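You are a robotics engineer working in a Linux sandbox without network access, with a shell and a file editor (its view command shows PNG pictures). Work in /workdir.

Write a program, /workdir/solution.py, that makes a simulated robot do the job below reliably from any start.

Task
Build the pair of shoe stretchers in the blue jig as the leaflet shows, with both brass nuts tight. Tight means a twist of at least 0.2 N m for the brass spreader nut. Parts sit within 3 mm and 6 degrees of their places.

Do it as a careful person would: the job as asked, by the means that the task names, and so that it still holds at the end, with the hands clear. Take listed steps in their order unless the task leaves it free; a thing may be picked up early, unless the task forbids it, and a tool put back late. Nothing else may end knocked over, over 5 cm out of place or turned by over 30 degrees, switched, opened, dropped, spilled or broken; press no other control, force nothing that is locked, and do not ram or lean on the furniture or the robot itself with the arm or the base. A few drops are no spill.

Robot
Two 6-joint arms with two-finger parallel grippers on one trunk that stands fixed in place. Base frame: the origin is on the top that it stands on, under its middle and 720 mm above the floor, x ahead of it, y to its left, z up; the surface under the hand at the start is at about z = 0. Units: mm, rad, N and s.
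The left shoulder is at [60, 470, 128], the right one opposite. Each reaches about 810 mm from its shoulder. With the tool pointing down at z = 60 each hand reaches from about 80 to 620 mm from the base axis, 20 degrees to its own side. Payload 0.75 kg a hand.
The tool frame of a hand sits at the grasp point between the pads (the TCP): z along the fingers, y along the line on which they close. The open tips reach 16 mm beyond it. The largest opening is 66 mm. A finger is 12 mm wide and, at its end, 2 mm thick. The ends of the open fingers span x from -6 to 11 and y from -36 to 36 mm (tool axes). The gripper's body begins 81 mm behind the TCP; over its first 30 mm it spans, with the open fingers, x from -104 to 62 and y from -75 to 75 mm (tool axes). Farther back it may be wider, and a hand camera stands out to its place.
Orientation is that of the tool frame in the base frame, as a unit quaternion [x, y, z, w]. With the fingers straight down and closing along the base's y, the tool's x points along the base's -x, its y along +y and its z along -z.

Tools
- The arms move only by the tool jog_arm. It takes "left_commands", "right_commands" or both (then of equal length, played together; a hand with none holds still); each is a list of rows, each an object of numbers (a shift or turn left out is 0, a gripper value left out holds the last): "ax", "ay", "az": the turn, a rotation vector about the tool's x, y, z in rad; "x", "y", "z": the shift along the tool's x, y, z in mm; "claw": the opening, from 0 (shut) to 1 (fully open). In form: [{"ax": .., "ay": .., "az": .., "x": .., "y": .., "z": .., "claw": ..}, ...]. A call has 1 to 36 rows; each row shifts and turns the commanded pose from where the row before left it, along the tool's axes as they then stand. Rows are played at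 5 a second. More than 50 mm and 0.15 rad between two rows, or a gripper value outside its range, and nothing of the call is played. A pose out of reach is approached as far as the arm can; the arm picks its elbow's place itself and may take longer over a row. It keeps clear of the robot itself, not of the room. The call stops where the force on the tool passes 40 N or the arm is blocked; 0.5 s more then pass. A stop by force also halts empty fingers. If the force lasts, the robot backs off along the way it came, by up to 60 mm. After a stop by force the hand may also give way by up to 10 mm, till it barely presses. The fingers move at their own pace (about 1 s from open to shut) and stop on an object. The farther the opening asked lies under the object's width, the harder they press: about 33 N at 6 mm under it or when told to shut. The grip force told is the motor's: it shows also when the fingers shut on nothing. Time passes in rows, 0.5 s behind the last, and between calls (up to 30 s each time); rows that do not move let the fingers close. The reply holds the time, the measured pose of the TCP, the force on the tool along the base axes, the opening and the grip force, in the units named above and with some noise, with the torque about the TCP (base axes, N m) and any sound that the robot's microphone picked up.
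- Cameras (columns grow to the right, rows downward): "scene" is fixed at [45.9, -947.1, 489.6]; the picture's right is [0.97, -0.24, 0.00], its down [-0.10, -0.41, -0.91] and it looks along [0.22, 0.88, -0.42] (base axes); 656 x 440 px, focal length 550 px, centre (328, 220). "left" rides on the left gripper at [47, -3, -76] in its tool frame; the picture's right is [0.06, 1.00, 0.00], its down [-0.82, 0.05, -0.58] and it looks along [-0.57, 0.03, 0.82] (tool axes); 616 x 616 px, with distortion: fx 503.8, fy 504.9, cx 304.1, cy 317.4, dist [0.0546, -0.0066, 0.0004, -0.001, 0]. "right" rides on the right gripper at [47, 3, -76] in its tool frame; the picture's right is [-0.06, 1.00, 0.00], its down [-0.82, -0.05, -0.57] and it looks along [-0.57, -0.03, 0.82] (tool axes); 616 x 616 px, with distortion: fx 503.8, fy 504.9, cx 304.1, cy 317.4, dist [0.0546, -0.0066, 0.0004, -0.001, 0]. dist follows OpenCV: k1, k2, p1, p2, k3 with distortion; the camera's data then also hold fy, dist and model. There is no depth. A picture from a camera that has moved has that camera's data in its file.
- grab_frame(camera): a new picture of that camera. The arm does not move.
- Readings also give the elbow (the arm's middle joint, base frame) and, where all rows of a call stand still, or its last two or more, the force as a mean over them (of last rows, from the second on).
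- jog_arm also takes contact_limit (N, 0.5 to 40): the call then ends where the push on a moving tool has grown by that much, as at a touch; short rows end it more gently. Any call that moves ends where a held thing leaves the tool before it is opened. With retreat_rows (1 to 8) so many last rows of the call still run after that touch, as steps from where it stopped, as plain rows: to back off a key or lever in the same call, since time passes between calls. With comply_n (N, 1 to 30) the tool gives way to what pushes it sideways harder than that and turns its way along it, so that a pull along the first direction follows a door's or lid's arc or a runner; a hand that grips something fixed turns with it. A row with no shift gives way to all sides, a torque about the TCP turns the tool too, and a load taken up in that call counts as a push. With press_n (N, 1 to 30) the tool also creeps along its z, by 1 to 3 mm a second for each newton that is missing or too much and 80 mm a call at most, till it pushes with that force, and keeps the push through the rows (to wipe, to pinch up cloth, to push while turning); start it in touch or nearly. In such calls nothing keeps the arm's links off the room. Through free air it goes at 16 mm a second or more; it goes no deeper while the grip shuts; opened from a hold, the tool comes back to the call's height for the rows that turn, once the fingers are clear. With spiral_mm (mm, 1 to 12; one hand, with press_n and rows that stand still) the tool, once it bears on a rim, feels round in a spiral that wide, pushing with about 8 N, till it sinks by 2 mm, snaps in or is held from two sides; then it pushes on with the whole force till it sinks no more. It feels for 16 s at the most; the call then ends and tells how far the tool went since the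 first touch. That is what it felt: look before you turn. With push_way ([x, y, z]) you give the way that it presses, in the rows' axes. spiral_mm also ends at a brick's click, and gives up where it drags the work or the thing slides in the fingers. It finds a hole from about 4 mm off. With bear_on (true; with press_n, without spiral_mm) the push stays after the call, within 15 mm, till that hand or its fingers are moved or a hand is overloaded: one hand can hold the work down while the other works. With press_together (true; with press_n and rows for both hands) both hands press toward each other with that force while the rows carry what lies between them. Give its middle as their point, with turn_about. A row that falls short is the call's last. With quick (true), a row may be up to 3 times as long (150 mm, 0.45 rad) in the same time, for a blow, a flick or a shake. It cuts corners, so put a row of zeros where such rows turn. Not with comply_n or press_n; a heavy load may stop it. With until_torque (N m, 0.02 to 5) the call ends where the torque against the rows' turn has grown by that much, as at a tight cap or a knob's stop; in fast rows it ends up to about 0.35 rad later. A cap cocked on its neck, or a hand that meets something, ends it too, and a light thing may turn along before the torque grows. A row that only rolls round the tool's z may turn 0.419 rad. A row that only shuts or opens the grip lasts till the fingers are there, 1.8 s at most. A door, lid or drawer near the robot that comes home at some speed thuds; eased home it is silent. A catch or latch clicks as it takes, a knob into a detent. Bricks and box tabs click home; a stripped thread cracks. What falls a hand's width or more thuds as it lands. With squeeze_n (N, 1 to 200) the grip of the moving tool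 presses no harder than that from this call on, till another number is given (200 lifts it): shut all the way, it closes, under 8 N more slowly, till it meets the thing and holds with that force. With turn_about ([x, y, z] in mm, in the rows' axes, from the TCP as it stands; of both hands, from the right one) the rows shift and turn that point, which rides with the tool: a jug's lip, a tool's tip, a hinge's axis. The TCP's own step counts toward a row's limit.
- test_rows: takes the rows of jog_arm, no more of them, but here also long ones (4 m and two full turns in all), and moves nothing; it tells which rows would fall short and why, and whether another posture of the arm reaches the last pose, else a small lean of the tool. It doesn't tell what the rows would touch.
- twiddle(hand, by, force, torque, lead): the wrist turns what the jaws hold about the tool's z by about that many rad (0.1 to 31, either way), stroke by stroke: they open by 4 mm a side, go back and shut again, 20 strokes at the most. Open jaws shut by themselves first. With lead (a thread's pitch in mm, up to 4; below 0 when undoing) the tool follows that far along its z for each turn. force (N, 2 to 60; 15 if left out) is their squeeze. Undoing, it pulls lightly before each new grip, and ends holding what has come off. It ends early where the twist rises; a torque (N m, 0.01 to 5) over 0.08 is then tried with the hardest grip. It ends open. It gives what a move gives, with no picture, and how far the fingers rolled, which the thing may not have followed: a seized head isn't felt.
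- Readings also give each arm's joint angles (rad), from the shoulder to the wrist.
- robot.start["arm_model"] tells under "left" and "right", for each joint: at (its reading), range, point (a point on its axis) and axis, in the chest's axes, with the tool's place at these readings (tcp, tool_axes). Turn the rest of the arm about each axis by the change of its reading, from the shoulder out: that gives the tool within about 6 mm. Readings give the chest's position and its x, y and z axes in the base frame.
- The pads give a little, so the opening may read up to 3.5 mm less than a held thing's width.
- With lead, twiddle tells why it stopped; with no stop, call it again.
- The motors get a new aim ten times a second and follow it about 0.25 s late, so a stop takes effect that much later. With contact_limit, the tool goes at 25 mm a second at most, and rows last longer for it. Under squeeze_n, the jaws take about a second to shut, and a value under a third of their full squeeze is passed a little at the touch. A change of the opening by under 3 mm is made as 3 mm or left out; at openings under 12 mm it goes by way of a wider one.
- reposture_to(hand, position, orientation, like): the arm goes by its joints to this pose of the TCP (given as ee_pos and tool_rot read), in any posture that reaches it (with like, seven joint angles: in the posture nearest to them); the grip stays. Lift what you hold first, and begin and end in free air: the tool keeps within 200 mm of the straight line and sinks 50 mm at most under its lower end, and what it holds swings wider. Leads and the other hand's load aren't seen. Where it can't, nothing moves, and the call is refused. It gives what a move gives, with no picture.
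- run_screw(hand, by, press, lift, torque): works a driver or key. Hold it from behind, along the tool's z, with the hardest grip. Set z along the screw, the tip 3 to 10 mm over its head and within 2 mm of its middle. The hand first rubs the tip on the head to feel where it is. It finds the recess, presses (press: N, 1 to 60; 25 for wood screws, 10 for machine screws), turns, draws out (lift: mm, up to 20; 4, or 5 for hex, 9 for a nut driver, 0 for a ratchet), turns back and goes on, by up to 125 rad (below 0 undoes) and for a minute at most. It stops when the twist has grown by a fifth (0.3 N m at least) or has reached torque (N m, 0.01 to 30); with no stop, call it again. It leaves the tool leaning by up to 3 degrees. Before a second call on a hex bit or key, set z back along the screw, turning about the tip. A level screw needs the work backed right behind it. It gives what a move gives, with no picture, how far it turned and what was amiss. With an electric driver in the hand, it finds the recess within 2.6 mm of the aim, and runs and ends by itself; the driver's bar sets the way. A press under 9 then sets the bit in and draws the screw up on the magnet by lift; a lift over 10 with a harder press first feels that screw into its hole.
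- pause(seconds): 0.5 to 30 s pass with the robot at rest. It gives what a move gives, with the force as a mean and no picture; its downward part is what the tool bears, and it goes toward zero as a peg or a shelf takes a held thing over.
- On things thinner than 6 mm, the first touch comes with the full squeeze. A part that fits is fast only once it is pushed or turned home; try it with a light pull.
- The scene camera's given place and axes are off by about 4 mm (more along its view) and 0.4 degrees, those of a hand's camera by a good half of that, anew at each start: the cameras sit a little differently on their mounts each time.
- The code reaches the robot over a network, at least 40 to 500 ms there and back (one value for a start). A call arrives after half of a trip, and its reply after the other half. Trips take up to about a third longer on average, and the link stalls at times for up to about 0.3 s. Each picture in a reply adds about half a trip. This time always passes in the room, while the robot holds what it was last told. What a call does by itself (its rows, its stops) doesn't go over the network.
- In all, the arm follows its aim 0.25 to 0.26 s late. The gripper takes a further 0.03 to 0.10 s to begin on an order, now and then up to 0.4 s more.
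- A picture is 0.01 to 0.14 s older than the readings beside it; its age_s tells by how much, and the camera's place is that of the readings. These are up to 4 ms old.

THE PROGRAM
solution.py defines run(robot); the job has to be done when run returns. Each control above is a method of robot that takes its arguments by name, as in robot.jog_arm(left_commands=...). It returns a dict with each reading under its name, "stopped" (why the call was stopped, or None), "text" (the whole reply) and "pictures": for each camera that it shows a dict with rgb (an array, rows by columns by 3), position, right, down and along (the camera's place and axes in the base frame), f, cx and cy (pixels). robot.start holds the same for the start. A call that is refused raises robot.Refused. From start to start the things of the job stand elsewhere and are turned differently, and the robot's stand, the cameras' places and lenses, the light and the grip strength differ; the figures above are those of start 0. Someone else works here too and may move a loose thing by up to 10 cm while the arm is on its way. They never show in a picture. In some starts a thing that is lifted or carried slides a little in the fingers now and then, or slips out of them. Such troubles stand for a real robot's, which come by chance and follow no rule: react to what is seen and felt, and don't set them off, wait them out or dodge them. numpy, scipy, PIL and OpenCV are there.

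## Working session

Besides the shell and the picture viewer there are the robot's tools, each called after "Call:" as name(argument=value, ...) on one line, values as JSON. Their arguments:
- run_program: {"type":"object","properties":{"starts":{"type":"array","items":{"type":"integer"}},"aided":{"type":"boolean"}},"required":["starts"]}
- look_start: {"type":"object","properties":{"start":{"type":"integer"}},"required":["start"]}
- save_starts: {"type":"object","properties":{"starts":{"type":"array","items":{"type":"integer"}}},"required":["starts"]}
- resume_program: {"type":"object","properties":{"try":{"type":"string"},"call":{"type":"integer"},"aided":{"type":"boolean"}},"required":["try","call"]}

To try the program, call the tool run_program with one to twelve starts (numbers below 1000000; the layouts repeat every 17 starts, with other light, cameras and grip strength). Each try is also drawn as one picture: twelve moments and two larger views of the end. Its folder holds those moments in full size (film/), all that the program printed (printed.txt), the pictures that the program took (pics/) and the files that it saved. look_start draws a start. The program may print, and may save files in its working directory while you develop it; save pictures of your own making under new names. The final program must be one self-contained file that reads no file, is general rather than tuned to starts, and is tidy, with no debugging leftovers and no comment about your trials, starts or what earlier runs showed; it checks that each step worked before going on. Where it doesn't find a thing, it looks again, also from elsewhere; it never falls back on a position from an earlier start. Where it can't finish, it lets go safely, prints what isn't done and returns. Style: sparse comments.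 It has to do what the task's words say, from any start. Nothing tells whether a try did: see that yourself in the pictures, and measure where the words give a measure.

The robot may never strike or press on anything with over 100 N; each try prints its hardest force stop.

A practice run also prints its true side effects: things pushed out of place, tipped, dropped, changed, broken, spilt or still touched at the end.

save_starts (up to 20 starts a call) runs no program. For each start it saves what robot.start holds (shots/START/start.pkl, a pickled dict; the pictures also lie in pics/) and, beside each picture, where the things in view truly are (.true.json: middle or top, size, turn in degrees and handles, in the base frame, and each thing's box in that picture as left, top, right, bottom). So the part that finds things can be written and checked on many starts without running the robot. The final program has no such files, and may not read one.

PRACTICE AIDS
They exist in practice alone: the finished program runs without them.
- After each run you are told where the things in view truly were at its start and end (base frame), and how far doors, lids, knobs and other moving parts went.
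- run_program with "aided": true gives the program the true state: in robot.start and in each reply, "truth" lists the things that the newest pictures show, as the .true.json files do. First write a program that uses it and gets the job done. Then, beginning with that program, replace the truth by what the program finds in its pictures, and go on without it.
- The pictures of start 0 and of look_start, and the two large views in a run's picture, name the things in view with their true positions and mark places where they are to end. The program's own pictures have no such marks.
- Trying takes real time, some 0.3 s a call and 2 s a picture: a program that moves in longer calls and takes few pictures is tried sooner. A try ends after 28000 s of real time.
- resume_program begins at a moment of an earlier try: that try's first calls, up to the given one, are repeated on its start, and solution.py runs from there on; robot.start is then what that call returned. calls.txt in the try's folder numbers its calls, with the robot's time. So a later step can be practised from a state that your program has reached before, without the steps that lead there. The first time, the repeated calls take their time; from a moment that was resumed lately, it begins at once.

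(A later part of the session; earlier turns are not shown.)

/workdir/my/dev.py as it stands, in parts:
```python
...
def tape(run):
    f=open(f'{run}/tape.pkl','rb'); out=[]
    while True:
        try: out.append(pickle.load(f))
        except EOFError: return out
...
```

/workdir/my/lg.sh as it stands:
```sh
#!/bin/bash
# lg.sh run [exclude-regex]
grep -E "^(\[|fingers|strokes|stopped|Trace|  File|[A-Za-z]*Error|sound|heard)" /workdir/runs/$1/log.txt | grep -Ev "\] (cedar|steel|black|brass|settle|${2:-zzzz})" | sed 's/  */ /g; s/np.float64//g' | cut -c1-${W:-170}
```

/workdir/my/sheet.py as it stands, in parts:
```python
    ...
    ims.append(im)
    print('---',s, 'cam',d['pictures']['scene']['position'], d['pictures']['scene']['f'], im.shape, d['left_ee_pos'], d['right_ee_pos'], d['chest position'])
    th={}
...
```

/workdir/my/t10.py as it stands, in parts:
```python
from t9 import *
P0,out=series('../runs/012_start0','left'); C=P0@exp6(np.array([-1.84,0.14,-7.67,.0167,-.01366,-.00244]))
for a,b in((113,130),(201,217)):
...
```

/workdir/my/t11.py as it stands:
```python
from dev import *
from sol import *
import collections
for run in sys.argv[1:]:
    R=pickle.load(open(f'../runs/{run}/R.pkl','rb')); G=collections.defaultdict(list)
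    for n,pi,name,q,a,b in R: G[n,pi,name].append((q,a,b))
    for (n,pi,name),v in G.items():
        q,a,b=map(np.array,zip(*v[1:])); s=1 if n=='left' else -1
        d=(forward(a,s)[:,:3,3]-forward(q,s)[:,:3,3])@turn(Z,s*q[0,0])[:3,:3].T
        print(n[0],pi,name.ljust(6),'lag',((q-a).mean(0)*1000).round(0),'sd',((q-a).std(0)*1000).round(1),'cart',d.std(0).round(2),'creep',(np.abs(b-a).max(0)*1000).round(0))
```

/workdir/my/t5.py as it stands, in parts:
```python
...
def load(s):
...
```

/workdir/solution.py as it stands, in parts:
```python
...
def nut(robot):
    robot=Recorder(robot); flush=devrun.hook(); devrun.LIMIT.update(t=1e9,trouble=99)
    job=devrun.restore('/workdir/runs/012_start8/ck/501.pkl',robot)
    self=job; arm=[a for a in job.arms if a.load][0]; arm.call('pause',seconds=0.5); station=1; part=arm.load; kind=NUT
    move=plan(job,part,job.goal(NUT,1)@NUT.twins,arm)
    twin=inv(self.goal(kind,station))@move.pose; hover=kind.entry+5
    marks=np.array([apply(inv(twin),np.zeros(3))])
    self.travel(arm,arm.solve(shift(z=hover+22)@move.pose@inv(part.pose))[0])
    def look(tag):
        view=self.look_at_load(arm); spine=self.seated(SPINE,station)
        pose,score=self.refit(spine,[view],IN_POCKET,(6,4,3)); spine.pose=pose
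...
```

Call:
run_program(starts=[1,2])

```text
start 1: the program ran to its end; ended at 415 s after 227 calls; force stops 0; side effects: none; picture: runs/015_start1/film.png
truly, at the start (base frame, mm): stretcher spine middle [343.0, 175.0, 39.0], turned -90.0 degrees; cedar toe half middle [407.0, -233.0, 27.0], turned -90.0 degrees; cedar toe half middle [407.0, -166.0, 27.0], turned -90.0 degrees; cedar heel block middle [185.0, -264.0, 28.0], turned 166.0 degrees; spreader wedge middle [314.0, 379.0, 24.0], turned -40.0 degrees; stretcher spine middle [343.0, 270.0, 39.0], turned -90.0 degrees; cedar toe half middle [386.0, -463.0, 17.0], turned 95.0 degrees; cedar toe half middle [407.0, -301.0, 27.0], turned -90.0 degrees; cedar heel block middle [290.0, -202.0, 32.0], turned 19.0 degrees; spreader wedge middle [494.0, 231.0, 24.0], turned 175.0 degrees; brass spreader nut middle [218.0, 417.0, 17.0], turned -35.0 degrees; brass spreader nut middle [203.0, -394.0, 17.0], turned -147.0 degrees; stretcher jig middle [348.0, 0.0, 18.0], turned -90.0 degrees; stretcher board middle [348.0, 0.0, 11.0], turned -90.0 degrees; leaflet middle [625.0, -32.0, 133.0], turned -91.0 degrees
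truly, at the end (base frame, mm): stretcher spine middle [343.0, 175.0, 39.0], turned -90.0 degrees; cedar toe half middle [407.0, -233.0, 27.0], turned -90.0 degrees; cedar toe half middle [407.0, -166.0, 27.0], turned -90.0 degrees; cedar heel block middle [185.0, -264.0, 28.0], turned 166.0 degrees; spreader wedge middle [314.0, 379.0, 24.0], turned -40.0 degrees; stretcher spine middle [343.0, 270.0, 39.0], turned -90.0 degrees; cedar toe half middle [386.0, -463.0, 17.0], turned 95.0 degrees; cedar toe half middle [407.0, -301.0, 27.0], turned -90.0 degrees; cedar heel block middle [290.0, -202.0, 32.0], turned 19.0 degrees; spreader wedge middle [494.0, 231.0, 24.0], turned 175.0 degrees; brass spreader nut middle [218.0, 417.0, 17.0], turned -35.0 degrees; brass spreader nut middle [203.0, -394.0, 17.0], turned -147.0 degrees; stretcher jig middle [348.0, 0.0, 18.0], turned -90.0 degrees; stretcher board middle [348.0, 0.0, 11.0], turned -90.0 degrees

start 2: the program ran to its end; ended at 387 s after 227 calls; force stops 0; side effects: none; picture: runs/015_start2/film.png
truly, at the start (base frame, mm): stretcher spine middle [343.0, 175.0, 39.0], turned -90.0 degrees; cedar toe half middle [407.0, -233.0, 27.0], turned -90.0 degrees; cedar toe half middle [407.0, -166.0, 27.0], turned -90.0 degrees; cedar heel block middle [209.0, -397.0, 32.0], turned -81.0 degrees; spreader wedge middle [392.0, 360.0, 24.0], turned 21.0 degrees; stretcher spine middle [343.0, 270.0, 39.0], turned -90.0 degrees; cedar toe half middle [407.0, -368.0, 27.0], turned -90.0 degrees; cedar toe half middle [373.0, -468.0, 17.0], turned -80.0 degrees; cedar heel block middle [208.0, -183.0, 32.0], turned 83.0 degrees; spreader wedge middle [509.0, 349.0, 14.0], turned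 6.0 degrees; brass spreader nut middle [204.0, 236.0, 17.0], turned -39.0 degrees; brass spreader nut middle [250.0, -238.0, 17.0], turned -157.0 degrees; stretcher jig middle [348.0, 0.0, 18.0], turned -90.0 degrees; stretcher board middle [348.0, 0.0, 11.0], turned -90.0 degrees; leaflet middle [624.0, 28.0, 133.0], turned -93.0 degrees
truly, at the end (base frame, mm): stretcher spine middle [343.0, 175.0, 39.0], turned -90.0 degrees; cedar toe half middle [407.0, -233.0, 27.0], turned -90.0 degrees; cedar toe half middle [407.0, -166.0, 27.0], turned -90.0 degrees; cedar heel block middle [209.0, -397.0, 32.0], turned -81.0 degrees; spreader wedge middle [392.0, 360.0, 24.0], turned 21.0 degrees; stretcher spine middle [343.0, 270.0, 39.0], turned -90.0 degrees; cedar toe half middle [407.0, -368.0, 27.0], turned -90.0 degrees; cedar toe half middle [373.0, -468.0, 17.0], turned -80.0 degrees; cedar heel block middle [208.0, -183.0, 32.0], turned 83.0 degrees; spreader wedge middle [509.0, 349.0, 14.0], turned 6.0 degrees; brass spreader nut middle [204.0, 236.0, 17.0], turned -39.0 degrees; brass spreader nut middle [250.0, -238.0, 17.0], turned -157.0 degrees; stretcher jig middle [348.0, 0.0, 18.0], turned -90.0 degrees; stretcher board middle [348.0, 0.0, 11.0], turned -90.0 degrees
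```

```bash
cd /workdir; W=200 my/lg.sh 014_start8 "plan|review" | head -90; cd my; python3 t11.py 015_start1 015_start2
```

```text
[3 p0 t1025] load 0.67 (6, 6, 0.25) [ 0.22 -0.1 -0.06 -0.11 0.58 0.12] 25.0
[3 p0 t1025] hover miss [-0.72 2.18 26.75] tilt [ 1.36 -1.59]
[9 p1 t1036] load 0.68 (6, 6, 0.25) [-0.01 0.03 -0.07 0.11 0.08 0. ] 25.0
[9 p1 t1036] hover miss [ 1.71 0.2 14.67] tilt [0.15 0.1 ]
[15 p2 t1047] load 0.67 (6, 6, 0.25) [-0.06 0. 0.07 -0.21 -0.35 -0.17] 25.0
[15 p2 t1047] hover miss [ 0.84 0.13 17.05] tilt [-0.42 -0.08]
[21 p3 t1058] load 0.68 (6, 6, 0.25) [ 0.13 0. -0.3 0.11 0.03 0.17] 25.0
[21 p3 t1058] hover miss [-2.7 -1.29 12.57] tilt [0.31 0.13]
[27 p4 t1070] load 0.69 (6, 6, 0.25) [-0.15 -0.13 0.41 -0.4 0.09 0.03] 25.0
[27 p4 t1070] hover miss [-0.18 0.94 14.63] tilt [-0.01 -0.72]
[31 p4 t1078] down pos [-0.05 0.58 11.99] q6 0.4 F [ 0.4 -1. 1.7] M [ 0.07 0.1 -0.1 ] w 25.0 None []
[32 p4 t1079] down pos [ 0.46 0.18 10.49] q6 0.4 F [ 0.4 -0.3 3.1] M [ 0.07 0.09 -0.08] w 25.0 None []
[33 p4 t1080] down pos [0.27 0.14 6.92] q6 0.399 F [-0.6 -1.2 2. ] M [ 0.05 0.08 -0.06] w 25.0 None []
[34 p4 t1081] down pos [ 0.27 -0.67 5.63] q6 0.4 F [ 3.6 -5.3 7.5] M [ 0.23 0.11 -0.07] w 25.0 None []
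[35 p4 t1082] down pos [ 0.28 -0.67 5.55] q6 0.4 F [ 5. -8.1 11.1] M [ 0.18 0.15 -0.05] w 25.0 None []
[36 p5 t1082] load 0.7 (6, 6, 0.25) [ 0.18 -0.04 -0.11 -0.25 -0.64 0.04] 25.0
[36 p5 t1082] down miss [ 0. -0.44 5.84] tilt [-0.46 0.49]
[37 p5 t1084] roll pos [ 0.39 -0.57 5.46] q6 0.115 F [ 4.1 -6.4 11.5] M [0.1 0.17 0.11] w 25.0 None []
[37 p5 t1084] sign -1.0
[38 p5 t1086] roll pos [ 0.7 -0.47 5.07] q6 -1.339 F [ 3.2 -4.9 9. ] M [0.11 0.22 0.11] w 25.0 None []
[39 p5 t1087] roll pos [ 0.81 -0.96 4.68] q6 -2.8 F [ 4.5 -5.4 9.8] M [0.06 0.08 0.1 ] w 25.0 None []
[40 p6 t1087] load 0.67 (6, 6, 0.25) [-0.62 0.11 -0.08 0.18 0.03 0.08] 25.0
[40 p6 t1087] held miss [-0.25 -0.57 4.74] tilt [0.21 1.67]
[42 p6 t1093] back pos [ 0.25 1.24 -3.32] q6 2.787 F [-0.4 -0.4 0.5] M [-0.04 -0.05 -0.14] w 36.0 None []
[43 p6 t1094] z pos [ 0.36 0.95 -3.51] q6 2.79 F [ 3.9 -4.5 1.4] M [ 0.09 0.13 -0.1 ] w 36.0 None []
[44 p6 t1095] grip pos [-0.57 0.84 -3.44] q6 2.79 F [-1.7 0.4 1. ] M [ 0.02 0.01 -0.11] w 24.8 None []
[45 p6 t1098] roll pos [ 0.07 0.14 -2.87] q6 0.006 F [ 1. -1.9 2.1] M [0.08 0.09 0.15] w 24.0 None []
[46 p6 t1100] roll pos [-0.13 0.14 -3.17] q6 -2.785 F [-1. 0.1 2.1] M [-0.06 -0.1 0.15] w 24.0 None []
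[47 p7 t1100] load 0.65 (6, 6, 0.25) [ -3.29 -0.42 3.35 -0.2 -17.26 0.34] 24.0
[47 p7 t1100] held miss [-8.23 5.72 -5.33] tilt [15.35 -7.89]
[49 p7 t1105] back pos [ 1.35 3.13 -3.76] q6 2.78 F [-3.5 5.4 0.8] M [ 0.12 0.04 -0.07] w 35.9 None []
[50 p7 t1106] z pos [ 1.98 2.04 -3.4 ] q6 2.788 F [ 1.5 -0.6 3. ] M [ 0.14 0.01 -0.1 ] w 35.9 None []
[51 p7 t1107] grip pos [-0.26 1.13 -3.53] q6 2.794 F [-2.2 3. 1.5] M [ 0.01 -0.01 -0.13] w 24.1 None []
[52 p7 t1109] roll pos [ 1.31 -0.15 -2.81] q6 0.007 F [-5.5 5. -0.8] M [-0.17 -0.22 0.16] w 24.1 None []
[53 p7 t1111] roll pos [-0.97 0.43 -3.52] q6 -2.785 F [ 1.4 -5. 5.9] M [0.28 0.08 0.22] w 24.0 None []
[54 p8 t1111] load 0.62 (6, 6, 0.25) [ 3.17 0.08 -0.98 0.36 -1.37 0.06] 24.0
[54 p8 t1111] held miss [-7.16 4.73 -4.37] tilt [16.25 -9.19]
[56 p8 t1116] back pos [ 0.76 2.33 -3.64] q6 2.788 F [-5.2 5.7 0. ] M [-0.09 -0.02 -0.07] w 36.0 None []
[57 p8 t1118] z pos [ 0.65 2.53 -3.65] q6 2.794 F [-3.6 5.5 0.7] M [ 0. 0.05 -0.1 ] w 36.0 None []
[58 p8 t1123] grip pos [ 0.89 0.94 -3.78] q6 2.795 F [0.1 0.6 3.1] M [-0.06 -0.11 -0.21] w 26.5 None []
[59 p8 t1126] roll pos [ 1.41 -0.82 -2.75] q6 0.017 F [-0.5 -0.5 0.7] M [-0.23 -0.09 0.15] w 24.1 None []
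[60 p8 t1128] roll pos [-1.38 0.64 -3.25] q6 -2.78 F [-3.3 3. 0.4] M [-0.02 -0.06 0.16] w 24.1 None []
[61 p9 t1128] load 0.63 (6, 6, 0.25) [-0.24 0.01 -0.79 0. 9.6 -0.2 ] 24.1
[61 p9 t1128] held miss [-4.86 3.22 -4.49] tilt [ 8.33 -4.19]
[63 p9 t1133] back pos [ 3.99 5.23 -3.86] q6 2.786 F [0.5 0.3 2.6] M [ 0.1 0.07 -0.11] w 36.0 None []
[64 p9 t1134] z pos [ 4.1 4.73 -3.95] q6 2.793 F [-2.2 3.4 3.3] M [ 0.1 0.1 -0.11] w 36.0 None []
[65 p9 t1136] grip pos [ 0.08 0.33 -3.58] q6 2.795 F [-5.7 7.2 1.1] M [-0.17 -0.14 -0.11] w 24.7 None []
[66 p9 t1138] roll pos [ 0.69 -0.35 -3.17] q6 0.02 F [-3.7 4.1 0.9] M [-0.13 -0.17 0.18] w 24.0 None []
[67 p9 t1140] roll pos [ 0.28 -0.06 -3.37] q6 -2.779 F [ 0.2 -2.4 3.8] M [0.05 0. 0.21] w 24.0 None []
[68 p10 t1140] load 0.64 (6, 6, 0.25) [-0.42 0.19 -1.89 -0.24 2.65 -0.16] 24.0
[68 p10 t1140] held miss [-3. 1.91 -2.68] tilt [ 6.2 -2.11]
[70 p10 t1145] back pos [ 3.78 3.07 -3.76] q6 2.785 F [ 4. -4.2 6.2] M [ 0.04 0.22 -0.12] w 36.0 None []
[71 p10 t1146] z pos [ 3.68 3.07 -3.86] q6 2.788 F [ 7.7 -8. 7.9] M [-0.01 0.29 -0.06] w 36.0 None []
[72 p10 t1152] grip pos [ 1.3 -1.7 -3.27] q6 2.788 F [ 0.7 -2.7 2.7] M [-0.12 -0.15 -0.18] w 25.2 None []
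[73 p10 t1154] roll pos [-2.01 2.3 -3.55] q6 0.016 F [-3.9 3.9 5.6] M [0.05 0.2 0.13] w 24.1 None []
[74 p10 t1156] roll pos [ 3.97 -0.7 -2.29] q6 -2.778 F [-0.7 -0.6 1.3] M [-0.1 -0.21 0.31] w 23.6 None []
[75 p11 t1156] load 0.71 (6, 6, 0.25) [-4.71 0.06 -2.47 0.05 7.27 -0.16] 23.6
[75 p11 t1156] held miss [-0.5 1.54 0.45] tilt [-0.62 2.47]
[77 p11 t1162] back pos [ 2.18 3.01 -5.72] q6 2.782 F [ 0.6 -1.5 1.9] M [ 0.14 0.02 -0.08] w 35.7 None []
[78 p11 t1162] z pos [ 2.49 2.91 -6.81] q6 2.787 F [ 2.8 -2.9 2.2] M [ 0.13 0.01 -0.13] w 35.7 None []
[79 p11 t1164] grip pos [ 3.55 5.12 -7.23] q6 2.793 F [-1.4 3.5 2. ] M [ 0.07 0.01 -0.12] w 0.0 None []
[80 p11 t1166] roll pos [ 3.46 4.81 -7.6 ] q6 0.009 F [ 3.2 -2.2 1.4] M [0.04 0.07 0.09] w 0.0 None []
[81 p11 t1168] roll pos [ 2.65 4.7 -7.91] q6 -2.781 F [-5.6 8.6 -0.5] M [-0.06 0.02 0.14] w 0.0 None []
[82 p12 t1168] load 0.09 (6, 6, 0.25) [ 7.67 -0.04 -0.59 0.01 -14.78 0.01] 0.0
[82 p12 t1168] the nut is not to be seen in the hand
[84 p12 t1173] back pos [ 1.35 2.51 -7.57] q6 2.789 F [ 2.8 -2.9 1.6] M [ 0.04 0.12 -0.09] w 36.0 None []
[85 p12 t1174] z pos [ 1.54 2.7 -9.1 ] q6 2.796 F [ 3.5 -5.1 1.3] M [ 0.04 0.11 -0.06] w 36.0 None []
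[86 p12 t1175] grip pos [ 0.24 2.86 -9.03] q6 2.797 F [-6. 5. -0.3] M [-0.06 -0.15 0.1 ] w 0.0 None []
[87 p12 t1178] roll pos [ 0.74 2.87 -9.16] q6 0.015 F [-1.4 1.3 0.7] M [-0.02 0. 0.1 ] w 0.0 None []
[88 p12 t1180] roll pos [ 0.13 3.05 -9.25] q6 -2.785 F [-5.7 7.5 -1.2] M [-0.05 -0.13 0.06] w 0.0 None []
[89 p13 t1180] load 0.32 (6, 6, 0.25) [ 8.57 0.05 -0.28 -0.01 -14.29 -0.06] 0.0
[89 p13 t1180] the nut is not to be seen in the hand
[91 p13 t1185] back pos [ 1.03 2.88 -8.5 ] q6 2.789 F [-1.2 1.3 1.1] M [ 0.07 0.15 -0.05] w 36.0 None []
[92 p13 t1186] z pos [ 0.86 1.77 -9.52] q6 2.794 F [ 3.4 -4.5 1.3] M [ 0.1 0.05 -0.12] w 36.0 None []
[93 p13 t1187] grip pos [ 0.42 3.36 -9.9 ] q6 2.801 F [-6.5 6.7 -0.1] M [-0.01 -0.02 -0.11] w 0.0 None []
[94 p13 t1190] roll pos [ 1.34 2.78 -10.29] q6 0.014 F [ 4.4 -5.1 2. ] M [0.03 0.15 0.09] w 0.0 None []
[95 p13 t1192] roll pos [ 0.84 2.76 -10.47] q6 -2.789 F [-4.5 6. -0.1] M [ 0.01 -0.06 0.05] w 0.0 None []
[96 p14 t1192] load 0.24 (6, 6, 0.25) [ 6.19 -0.1 6.11 -0.2 -1.86 -0.09] 0.0
[96 p14 t1192] the nut is not to be seen in the hand
[98 p14 t1198] back pos [ 0.27 1.74 -10.49] q6 2.786 F [ 2.1 -4.1 2.1] M [ 0.05 0.02 -0.1 ] w 35.9 None []
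[99 p14 t1198] z pos [ 0.14 2.05 -10.43] q6 2.792 F [ 1.3 -1.7 2. ] M [ 0.02 0.07 -0.1 ] w 35.9 None []
[100 p14 t1200] grip pos [ 1.05 2.07 -10.96] q6 2.793 F [ 3.7 -4.8 1.9] M [ 0.04 0.08 -0.09] w 0.0 None []
[101 p14 t1202] roll pos [ 0.52 2.94 -12.7 ] q6 0.015 F [ 0.2 -0.9 1.2] M [0.01 0.1 0.08] w 0.0 None []
[102 p14 t1204] roll pos [ 0.65 2.55 -12.26] q6 -2.784 F [ 2.5 -3.6 1.6] M [0.06 0.05 0.13] w 0.0 None []
[103 p15 t1204] load 0.12 (6, 6, 0.25) [ 8.8 -0.13 -0.27 0.05 -13.94 0.02] 0.0
[103 p15 t1204] the nut is not to be seen in the hand
[105 p15 t1209] back pos [ 0.26 1.65 -11.21] q6 2.778 F [ 0.6 -0.7 0.5] M [-0.01 -0.1 -0.07] w 36.0 None []
[106 p15 t1210] z pos [ 0.67 1.46 -11.32] q6 2.785 F [ 2.4 -3.6 1.7] M [ 0.07 0.11 -0.08] w 35.9 None []
[107 p15 t1212] grip pos [ 1.47 1.28 -11.93] q6 2.788 F [ 3.2 -4.5 2. ] M [ 0.02 0.1 -0.08] w 0.0 None []
[108 p15 t1214] roll pos [ 1.03 2.36 -12.29] q6 0.013 F [-0.9 1.4 0.8] M [-0.11 -0.01 0.1 ] w 0.0 None []
l 0 v3     lag [ -1. -16.  -1.   0.  -3.   7.] sd [2.3 2.5 1.4 1.9 1.7 2. ] cart [0.23 1.23 1.15] creep [0. 2. 4. 0. 3. 2.]
l 0 v9     lag [  2. -12.  -7.  -0.   2.   4.] sd [2.3 3.2 2.9 0.9 2.9 1.7] cart [0.19 1.18 2.34] creep [0. 1. 1. 0. 2. 0.]
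l 0 v18    lag [  2.  -9. -10.   0.   4.   6.] sd [2.5 2.  5.3 1.2 4.9 1.8] cart [0.28 1.3  1.88] creep [1. 3. 7. 2. 8. 1.]
l 0 a25/3  lag [ -2.   4. -10.  -3.   4.   3.] sd [1.2 2.6 6.  1.7 4.8 2.3] cart [0.42 0.52 0.54] creep [0. 1. 4. 3. 3. 2.]
l 0 a25/1  lag [-3.  5. -9. -1.  4.  0.] sd [1.5 3.1 6.8 1.8 4.9 2. ] cart [0.47 0.59 0.45] creep [1. 3. 1. 0. 2. 1.]
l 0 a25/8  lag [-6.  2. -8. -1.  2.  2.] sd [1.1 3.2 4.5 2.1 4.  1.6] cart [0.31 0.24 0.96] creep [0. 2. 4. 0. 4. 0.]
l 0 a45/2  lag [-2.  5. -9. -3.  5.  1.] sd [1.3 1.8 3.6 2.5 4.4 2.1] cart [0.32 0.41 0.38] creep [0. 1. 5. 0. 4. 2.]
r 0 v3     lag [ -2. -14.   6.  -0.  -6.   3.] sd [2.3 2.3 5.3 0.6 4.3 2.4] cart [0.39 1.25 1.75] creep [0. 1. 2. 0. 1. 0.]
r 0 v9     lag [ -0. -13.   4.  -0.  -4.   2.] sd [1.7 1.2 3.1 0.6 2.9 2.6] cart [0.29 0.88 0.83] creep [0. 1. 3. 0. 2. 0.]
r 0 v18    lag [  0. -10.   9.  -0.  -8.   4.] sd [2.4 2.5 4.6 1.5 3.3 1.1] cart [0.52 1.37 1.4 ] creep [0. 2. 8. 0. 7. 2.]
r 0 a25/3  lag [-4. -0.  4. -3. -3. -1.] sd [1.  2.7 4.  1.7 3.4 2.4] cart [0.47 0.27 0.96] creep [0. 3. 5. 0. 3. 2.]
r 0 a25/1  lag [-3.  2.  3. -3. -3. -4.] sd [1.1 3.5 7.1 1.7 5.9 1.6] cart [0.33 0.28 0.55] creep [0. 3. 2. 2. 2. 2.]
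r 0 a25/8  lag [-6. -1. -1. -1. -1. -2.] sd [1.1 1.6 3.3 2.1 3.1 2.4] cart [0.64 0.34 0.84] creep [1. 4. 5. 2. 4. 3.]
r 0 a45/2  lag [-2.  3. -3. -4.  3. -5.] sd [0.8 3.8 7.2 1.9 4.2 2.4] cart [0.66 0.48 0.57] creep [0. 2. 6. 7. 4. 0.]
r 1 v3     lag [ -3. -20.  -6.  -0.   5.  13.] sd [0.8 2.  4.9 2.2 3.6 2.6] cart [0.25 0.7  1.46] creep [0. 2. 4. 0. 4. 4.]
r 1 v9     lag [ -0. -18.  -4.   0.   3.  10.] sd [2.1 2.8 7.1 1.6 4.7 2.4] cart [0.46 1.28 2.42] creep [0. 4. 6. 0. 4. 1.]
r 1 v18    lag [  0. -23.   4.  -0.  -2.  12.] sd [2.9 2.2 6.2 1.3 4.6 2.7] cart [0.39 1.83 2.39] creep [ 1.  3. 17.  0. 11.  3.]
r 1 a25/3  lag [-4.  6. -8. -2.  6. -2.] sd [1.1 3.9 5.5 2.  3.5 1.9] cart [0.34 0.47 0.79] creep [1. 4. 4. 2. 5. 1.]
r 1 a25/1  lag [-2.  5. -5. -4.  4. -0.] sd [0.7 3.  6.8 1.4 4.2 2.1] cart [0.36 0.31 0.77] creep [2. 1. 9. 1. 7. 1.]
r 1 a25/8  lag [ -5.   8. -18.  -3.  12.   1.] sd [1.1 4.2 6.9 2.2 6.5 1.7] cart [0.7  0.38 1.88] creep [1. 2. 1. 0. 1. 2.]
r 1 a45/2  lag [  1.  12. -23.  -5.  16.   0.] sd [1.6 4.8 9.1 2.1 6.4 2.9] cart [0.36 0.64 0.87] creep [0. 4. 2. 2. 1. 3.]
l 0 v3     lag [ -2. -21.   2.  -1.  -3.   1.] sd [2.1 1.7 3.8 1.2 2.9 1.2] cart [0.49 0.95 1.36] creep [0. 2. 3. 0. 2. 0.]
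l 0 v9     lag [  1. -17.   2.  -2.  -3.  -1.] sd [2.5 2.8 3.9 1.7 3.1 2.3] cart [0.28 1.18 0.89] creep [0. 2. 4. 0. 4. 0.]
l 0 v18    lag [  1. -13.  -5.  -1.   0.   2.] sd [2.1 2.2 5.4 1.1 4.4 2.2] cart [0.38 1.11 1.17] creep [0. 2. 2. 0. 1. 0.]
l 0 a25/3  lag [-4.  1. -1. -5. -2. -4.] sd [0.9 2.4 5.7 1.1 4.2 1.7] cart [0.35 0.52 0.82] creep [1. 1. 4. 0. 3. 3.]
l 0 a25/1  lag [-2.  0.  3. -4. -5. -6.] sd [1.4 3.  5.8 1.2 5.2 2.6] cart [0.36 0.57 0.36] creep [1. 1. 6. 0. 4. 1.]
l 0 a25/8  lag [-4.  1. -0. -5. -3. -5.] sd [1.5 3.5 5.7 1.9 5.3 2.3] cart [0.24 0.48 0.46] creep [0. 2. 3. 2. 3. 1.]
l 0 a45/2  lag [-1.  3. -5. -6.  2. -6.] sd [1.  3.6 5.3 1.9 3.7 1.9] cart [0.52 0.47 0.97] creep [0. 1. 4. 3. 3. 2.]
r 0 v3     lag [ -1. -18.  -1.  -0.  -3.   2.] sd [2.3 3.1 5.1 1.4 4.  2.3] cart [0.44 1.23 2.26] creep [0. 1. 2. 0. 1. 0.]
r 0 v9     lag [  1. -15.   7.   0.  -8.   4.] sd [1.7 1.1 6.3 1.1 5.2 2.8] cart [0.39 1.08 1.62] creep [1. 0. 4. 0. 2. 1.]
r 0 v18    lag [  1. -11.  -0.   1.  -2.   6.] sd [2.2 1.5 6.6 0.9 5.2 0.8] cart [0.59 1.32 2.1 ] creep [0. 0. 3. 0. 6. 0.]
r 0 a25/3  lag [-3.  1.  2. -3. -4.  1.] sd [1.1 3.6 7.2 1.8 5.5 2.1] cart [0.42 0.42 0.82] creep [1. 1. 2. 1. 0. 3.]
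r 0 a25/1  lag [-3.  1.  1. -2. -2. -3.] sd [1.1 4.  7.6 1.8 6.2 2.1] cart [0.36 0.53 0.99] creep [ 1.  7.  6.  1. 10.  4.]
r 0 a25/8  lag [-4.  3. -3. -3. -1.  1.] sd [0.8 2.7 5.2 1.3 4.5 2.6] cart [0.35 0.38 0.68] creep [1. 3. 8. 0. 5. 1.]
r 0 a45/2  lag [-1.  6. -7. -2.  3. -2.] sd [1.  3.6 5.5 1.8 5.  2. ] cart [0.25 0.43 0.36] creep [0. 1. 4. 0. 3. 0.]
r 1 v3     lag [ -3. -36.  16.  -3. -10.   7.] sd [0.6 3.1 7.9 2.4 6.2 1.7] cart [0.31 0.7  1.12] creep [0. 3. 5. 0. 4. 0.]
r 1 v9     lag [ -1. -39.  27.  -3. -19.  11.] sd [2.2 2.7 7.9 2.  5.8 2. ] cart [0.38 1.39 2.55] creep [1. 2. 3. 2. 3. 2.]
r 1 v18    lag [ -0. -44.  33.  -2. -22.  12.] sd [ 2.7  5.  10.6  1.3  6.9  2.2] cart [0.37 1.69 0.48] creep [0. 4. 5. 2. 4. 3.]
r 1 a25/3  lag [ -6. -11.  25.  -4. -18.  -1.] sd [1.1 4.7 6.8 2.2 5.6 2.4] cart [0.19 0.5  1.17] creep [1. 3. 5. 7. 3. 2.]
r 1 a25/1  lag [ -4.  -7.  18.  -5. -13.  -2.] sd [1.3 3.6 7.1 2.1 4.8 2.7] cart [0.41 0.79 1.1 ] creep [ 2.  7. 10.  0.  7.  2.]
r 1 a25/8  lag [-6. -7.  7. -6. -6. -3.] sd [1.  3.9 3.8 1.7 5.1 1.9] cart [0.84 0.31 2.  ] creep [0. 1. 1. 0. 1. 1.]
r 1 a45/2  lag [-1. -3.  2. -7. -0. -5.] sd [1.7 4.6 9.2 1.7 6.  2. ] cart [0.49 0.67 1.28] creep [0. 4. 5. 7. 4. 2.]
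```

View /workdir/runs/014_start8/film.png

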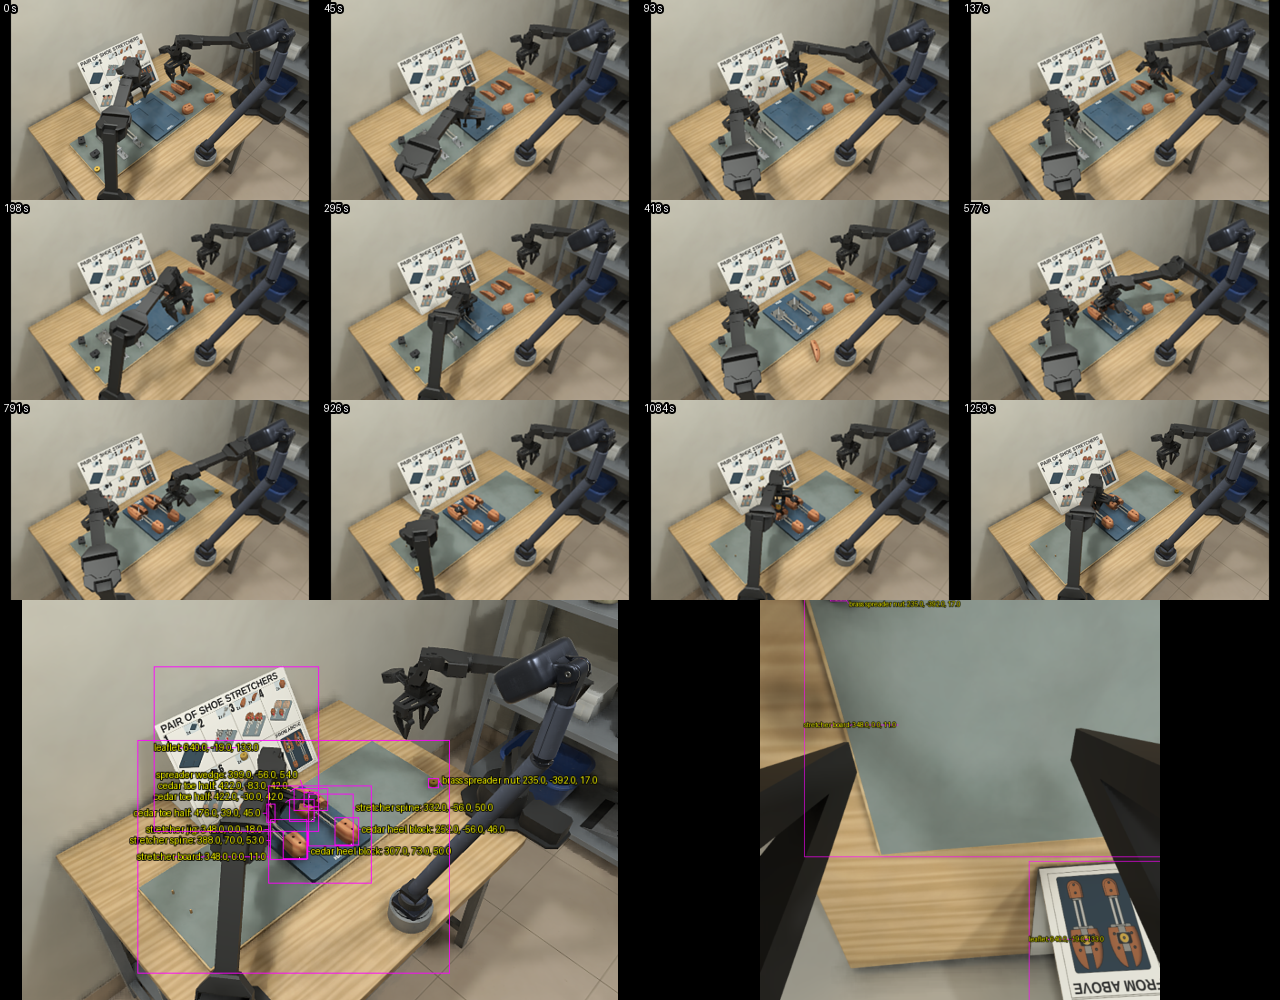

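```bash
cd /workdir/my
python3 - <<'E'
from dev import *
for r in ('012_start0','012_start8'):
    t=tape('../runs/'+r); print(t[0][2]['left_ee_pos'],t[0][2]['right_ee_pos'],t[0][2]['left_joint angles'])
for n in (0,8):
    s=pickle.load(open(f'../shots/{n}/start.pkl','rb')); print(s['left_ee_pos'],s['right_ee_pos'],s['left_joint angles'])
t=tape('../runs/012_start0')
for n,k,d in t:
    if d.get('stopped'): print(n,d['stopped'],d['text'][:900].replace('\n',' | ')); break
E
```

```text
[317.1, 155.8, 220.9] [330.8, -120.7, 245.8] [0.885, 0.173, 0.0, 1.375, 0.002, 1.614, 0.88]
[334.7, 110.5, 219.5] [323.4, -139.1, 220.5] [0.918, 0.346, 0.0, 1.129, 0.002, 1.686, 0.909]
[317.2, 156.2, 220.9] [330.8, -120.9, 245.8] [0.885, 0.173, 0.0, 1.375, 0.0, 1.616, 0.88]
[334.8, 111.5, 220.0] [323.2, -139.1, 220.5] [0.918, 0.346, 0.0, 1.127, 0.0, 1.691, 0.909]
jog_arm stopped in row 7 (right hand): the force on the tool passed its limit at 40 N (the readings are from after the stop); the commanded pose is now the measured one time: 510.4 | left_ee_pos: [288.2, 324.4, 217.1] | left_tool_rot: [0.003, 1.0, -0.005, 0.002] | left_ft_force: [1.1, -0.3, 1.1] | left_moment: [0.12, 0.02, 0.0] | left_gripper_width: 65.8 | left_grasp_force: 0.0 | left_joint angles: [0.562, -0.297, 0.0, 1.92, 0.007, 1.51, 0.557] | left_elbow: [34.0, 486.1, 432.1] | right_ee_pos: [388.0, -30.1, 96.8] | right_tool_rot: [0.013, 0.933, 0.056, 0.356] | right_ft_force: [-0.1, -0.4, -0.2] | right_moment: [0.06, -0.04, 0.09] | right_gripper_width: 28.9 | right_grasp_force: 32.9 | right_joint angles: [1.136, 0.473, 0.0, 1.52, -0.822, 0.876, 1.62] | right_elbow: [140.1, -298.0, 368.1] | right joints allow a turn about the tool's z of: [1.396, -4.538] | chest position: [0.0, -0.2, 128.0] | chest axes: [[1.0, 0.0, 0.0], [0.0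, 1.0, 0.0], [0.0, 0.0, 1.0]] | stops so far: 1, the hardest at 40 N | stopped in row 7 (right hand): the force on the tool passed its limit at 40 N (the readings are fr
```

```bash
cd /workdir; grep -n "STOPPED" runs/012_start0/log.txt | head -3; W=200 my/lg.sh 012_start0 "review" | awk -F'[][ ]' '$2>=205 && $2<=275' | head -40; cd my; python3 - <<'E'
from dev import *
t=tape('../runs/012_start0')
for i,(n,k,d) in enumerate(t):
    if d.get('stopped'): break
for n,k,d in t[i-3:i+1]:
    print(n,d['right_ee_pos'],d['right_joint angles'],d['right_ft_force'],d['right_gripper_width'])
    if n=='jog_arm': print(np.array([[r.get(c,0) for c in('x','y','z','ax','ay','az')] for r in k['right_commands']])[:12])
E
```

```text
144:[238 p77 t510] STOPPED jog_arm stopped in row 7 (right hand): the force on the tool passed its limit at 40 N (the readings are from after the stop); the commanded pose is now the measured one
450:[549 p147 t1148] STOPPED twiddle the grip shut on nothing
[206 p71 t446] load 0.89 (0, 0, 0) [ 0.1 -0.02 -0.21 -0.27 -0. -0.03] 31.8
[206 p71 t446] spine 0.76 [ 0.07 -0.65 0.03 -0.01 -0.02 -0.13]
[206 p71 t446] miss [ 1.19 0.8 -1.46 1.2 1. -1.4 ] slack [-0.38 0.13 -0.32]
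[211 p72 t456] load 0.88 (0, 0, 0) [-0.05 -0. 0.06 0.06 -0.08 -0.11] 31.8
[211 p72 t456] spine 0.77 [ 0.03 0.64 0.02 -0.01 -0.02 0.06]
[211 p72 t456] miss [-0.02 -0.87 -0.43 -0.02 -0.89 -0.56] slack [-0.11 -0.03 0.1 ]
[217 p73 t467] load 0.88 (0, 0, 0) [ 0.05 -0.03 -0.03 -0.13 0.09 0.02] 31.8
[217 p73 t467] spine 0.79 [-0.04 0.06 0.01 -0.01 -0.01 0.03]
[217 p73 t467] miss [ 1.25 -0.67 4.84 1.26 -0.6 5.15] slack [ 0.06 -0.09 -0.05]
[218 p73 t470] down 17.3 [ 0.16 -0.26 19.91]
[219 p73 t472] down -1 [-0.79 0.32 0.67]
[223 p74 t476] SET left toe half 1 0.94 [-0.46 -0.16 0.63 0.42 -0.05 -0.51]
[223 p74 t476] plan left toe half 6.3 248 [(0, 1, 166), (1, 1, 166)]
[226 p75 t487] confirm left toe half 0.94 0.2 0.1 False
[229 p75 t494] at grip [[0.08 0.68 1.92]]
[230 p75 t495] gripped 30.8 32.8
[232 p76 t497] load 0.91 (0, 0, 0) [-0.98 1.03 0.37 0.69 -0.14 0.34] 30.8
[232 p76 t497] plan left toe half 1.9 2 [(0, 1, 0), (1, 1, 0)]
[234 p77 t501] load 0.88 (0, 0, 0.25) [-2.42 1.26 1.95 3.95 8.59 -0.16] 30.1
[234 p77 t501] spine 0.48 [-0. 0.41 -0. 0. 0. -0.02]
[234 p77 t501] miss [ 17.41 -12.22 19.78 16.92 -14.66 14.75] slack [-0.13 -0.18 0.47]
[238 p77 t510] STOPPED jog_arm stopped in row 7 (right hand): the force on the tool passed its limit at 40 N (the readings are from after the stop); the commanded pose is now the measured one
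[238 p77 t510] TROUBLE the right arm was stopped on its way
[248 p81 t531] plan left toe half 11.7 295 [(0, 1, 820), (82, 1, 820), (82, 1, 83), (1, 1, 83)]
[250 p82 t539] confirm left toe half 0.94 0.1 0.1 False
[255 p82 t550] at grip [[ 1.26 -0.28 0.65]]
[256 p82 t551] gripped 31.5 32.8
[258 p83 t553] load 0.93 (0, 0, 0) [-0.21 0.53 0.05 -0.19 0.18 0.04] 31.3
[258 p83 t553] plan left toe half 10.8 186 [(0, 1, 0), (82, 1, 0), (82, 1, 84), (1, 1, 84)]
[260 p84 t564] load 0.93 (0, 0, 0) [ 0.04 0.02 0. 0.06 0.01 -0.13] 31.3
[263 p84 t570] put [1. 1. 1.] [ 0.29 -0.38 0.63]
[267 p85 t574] rests 0.96 ((0.16604979568035502), (0.0012553424455754689))
[267 p85 t574] plan left toe half 3.5 150 [(0, 1, 83), (1, 1, 83)]
[269 p86 t582] confirm left toe half 0.98 0.7 0.1 False
[272 p86 t589] at grip [[0.51 0.07 0.16]]
[273 p86 t590] gripped 30.8 32.8
[275 p87 t592] load 0.96 (0, 0, 0) [ 0.12 -0.3 -0.02 -0.58 -0.08 0.67] 30.8
[275 p87 t592] plan left toe half 1.1 2 [(0, 1, 0), (1, 1, 0)]
jog_arm [392.5, -32.4, 107.1] [1.133, 0.459, 0.0, 1.522, -0.85, 0.88, 1.648] [3.0, -4.7, 22.9] 30.4
[[ 7.4   2.71 -7.86 -0.06 -0.08  0.01]
 [10.13  3.64 -9.78 -0.07 -0.06 -0.  ]
 [10.55 -2.46 11.51  0.02  0.01 -0.01]
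 [ 2.   -0.29  2.23 -0.    0.   -0.  ]
 [ 2.   -0.29  2.23 -0.    0.   -0.  ]
 [ 2.   -0.29  2.23 -0.    0.   -0.  ]
 [ 2.   -0.29  2.24 -0.    0.   -0.  ]
 [ 2.   -0.29  2.24 -0.    0.   -0.  ]]
jog_arm [387.2, -26.9, 97.7] [1.141, 0.475, 0.0, 1.522, -0.84, 0.867, 1.637] [8.7, -5.8, 27.2] 29.2
[[  8.45  11.85 -11.29  -0.01   0.04  -0.03]
 [  7.27  -5.22   5.84   0.01   0.    -0.  ]
 [  2.    -0.29   2.23  -0.     0.    -0.  ]
 [  2.    -0.29   2.23  -0.     0.    -0.  ]
 [  2.    -0.29   2.23  -0.     0.    -0.  ]
 [  2.    -0.29   2.24  -0.     0.    -0.  ]
 [  2.    -0.29   2.24  -0.     0.    -0.  ]]
jog_arm [387.8, -30.7, 96.3] [1.138, 0.473, 0.0, 1.527, -0.834, 0.871, 1.634] [11.3, -5.4, 32.7] 28.9
[[-10.86   9.54 -24.25  -0.02   0.01   0.01]
 [ 15.84  -7.49  15.06   0.03   0.01  -0.01]
 [  2.    -0.29   2.23  -0.     0.    -0.  ]
 [  2.    -0.29   2.23  -0.     0.    -0.  ]
 [  2.    -0.29   2.23  -0.     0.    -0.  ]
 [  2.    -0.29   2.24  -0.     0.    -0.  ]
 [  2.    -0.29   2.24  -0.     0.    -0.  ]]
jog_arm [388.0, -30.1, 96.8] [1.136, 0.473, 0.0, 1.52, -0.822, 0.876, 1.62] [-0.1, -0.4, -0.2] 28.9
[[-10.97  13.31 -25.44  -0.03   0.01   0.  ]
 [ 15.84  -7.49  15.06   0.03   0.01  -0.01]
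 [  2.    -0.29   2.23  -0.     0.    -0.  ]
 [  2.    -0.29   2.23  -0.     0.    -0.  ]
 [  2.    -0.29   2.23  -0.     0.    -0.  ]
 [  2.    -0.29   2.24  -0.     0.    -0.  ]
 [  2.    -0.29   2.24  -0.     0.    -0.  ]]
```

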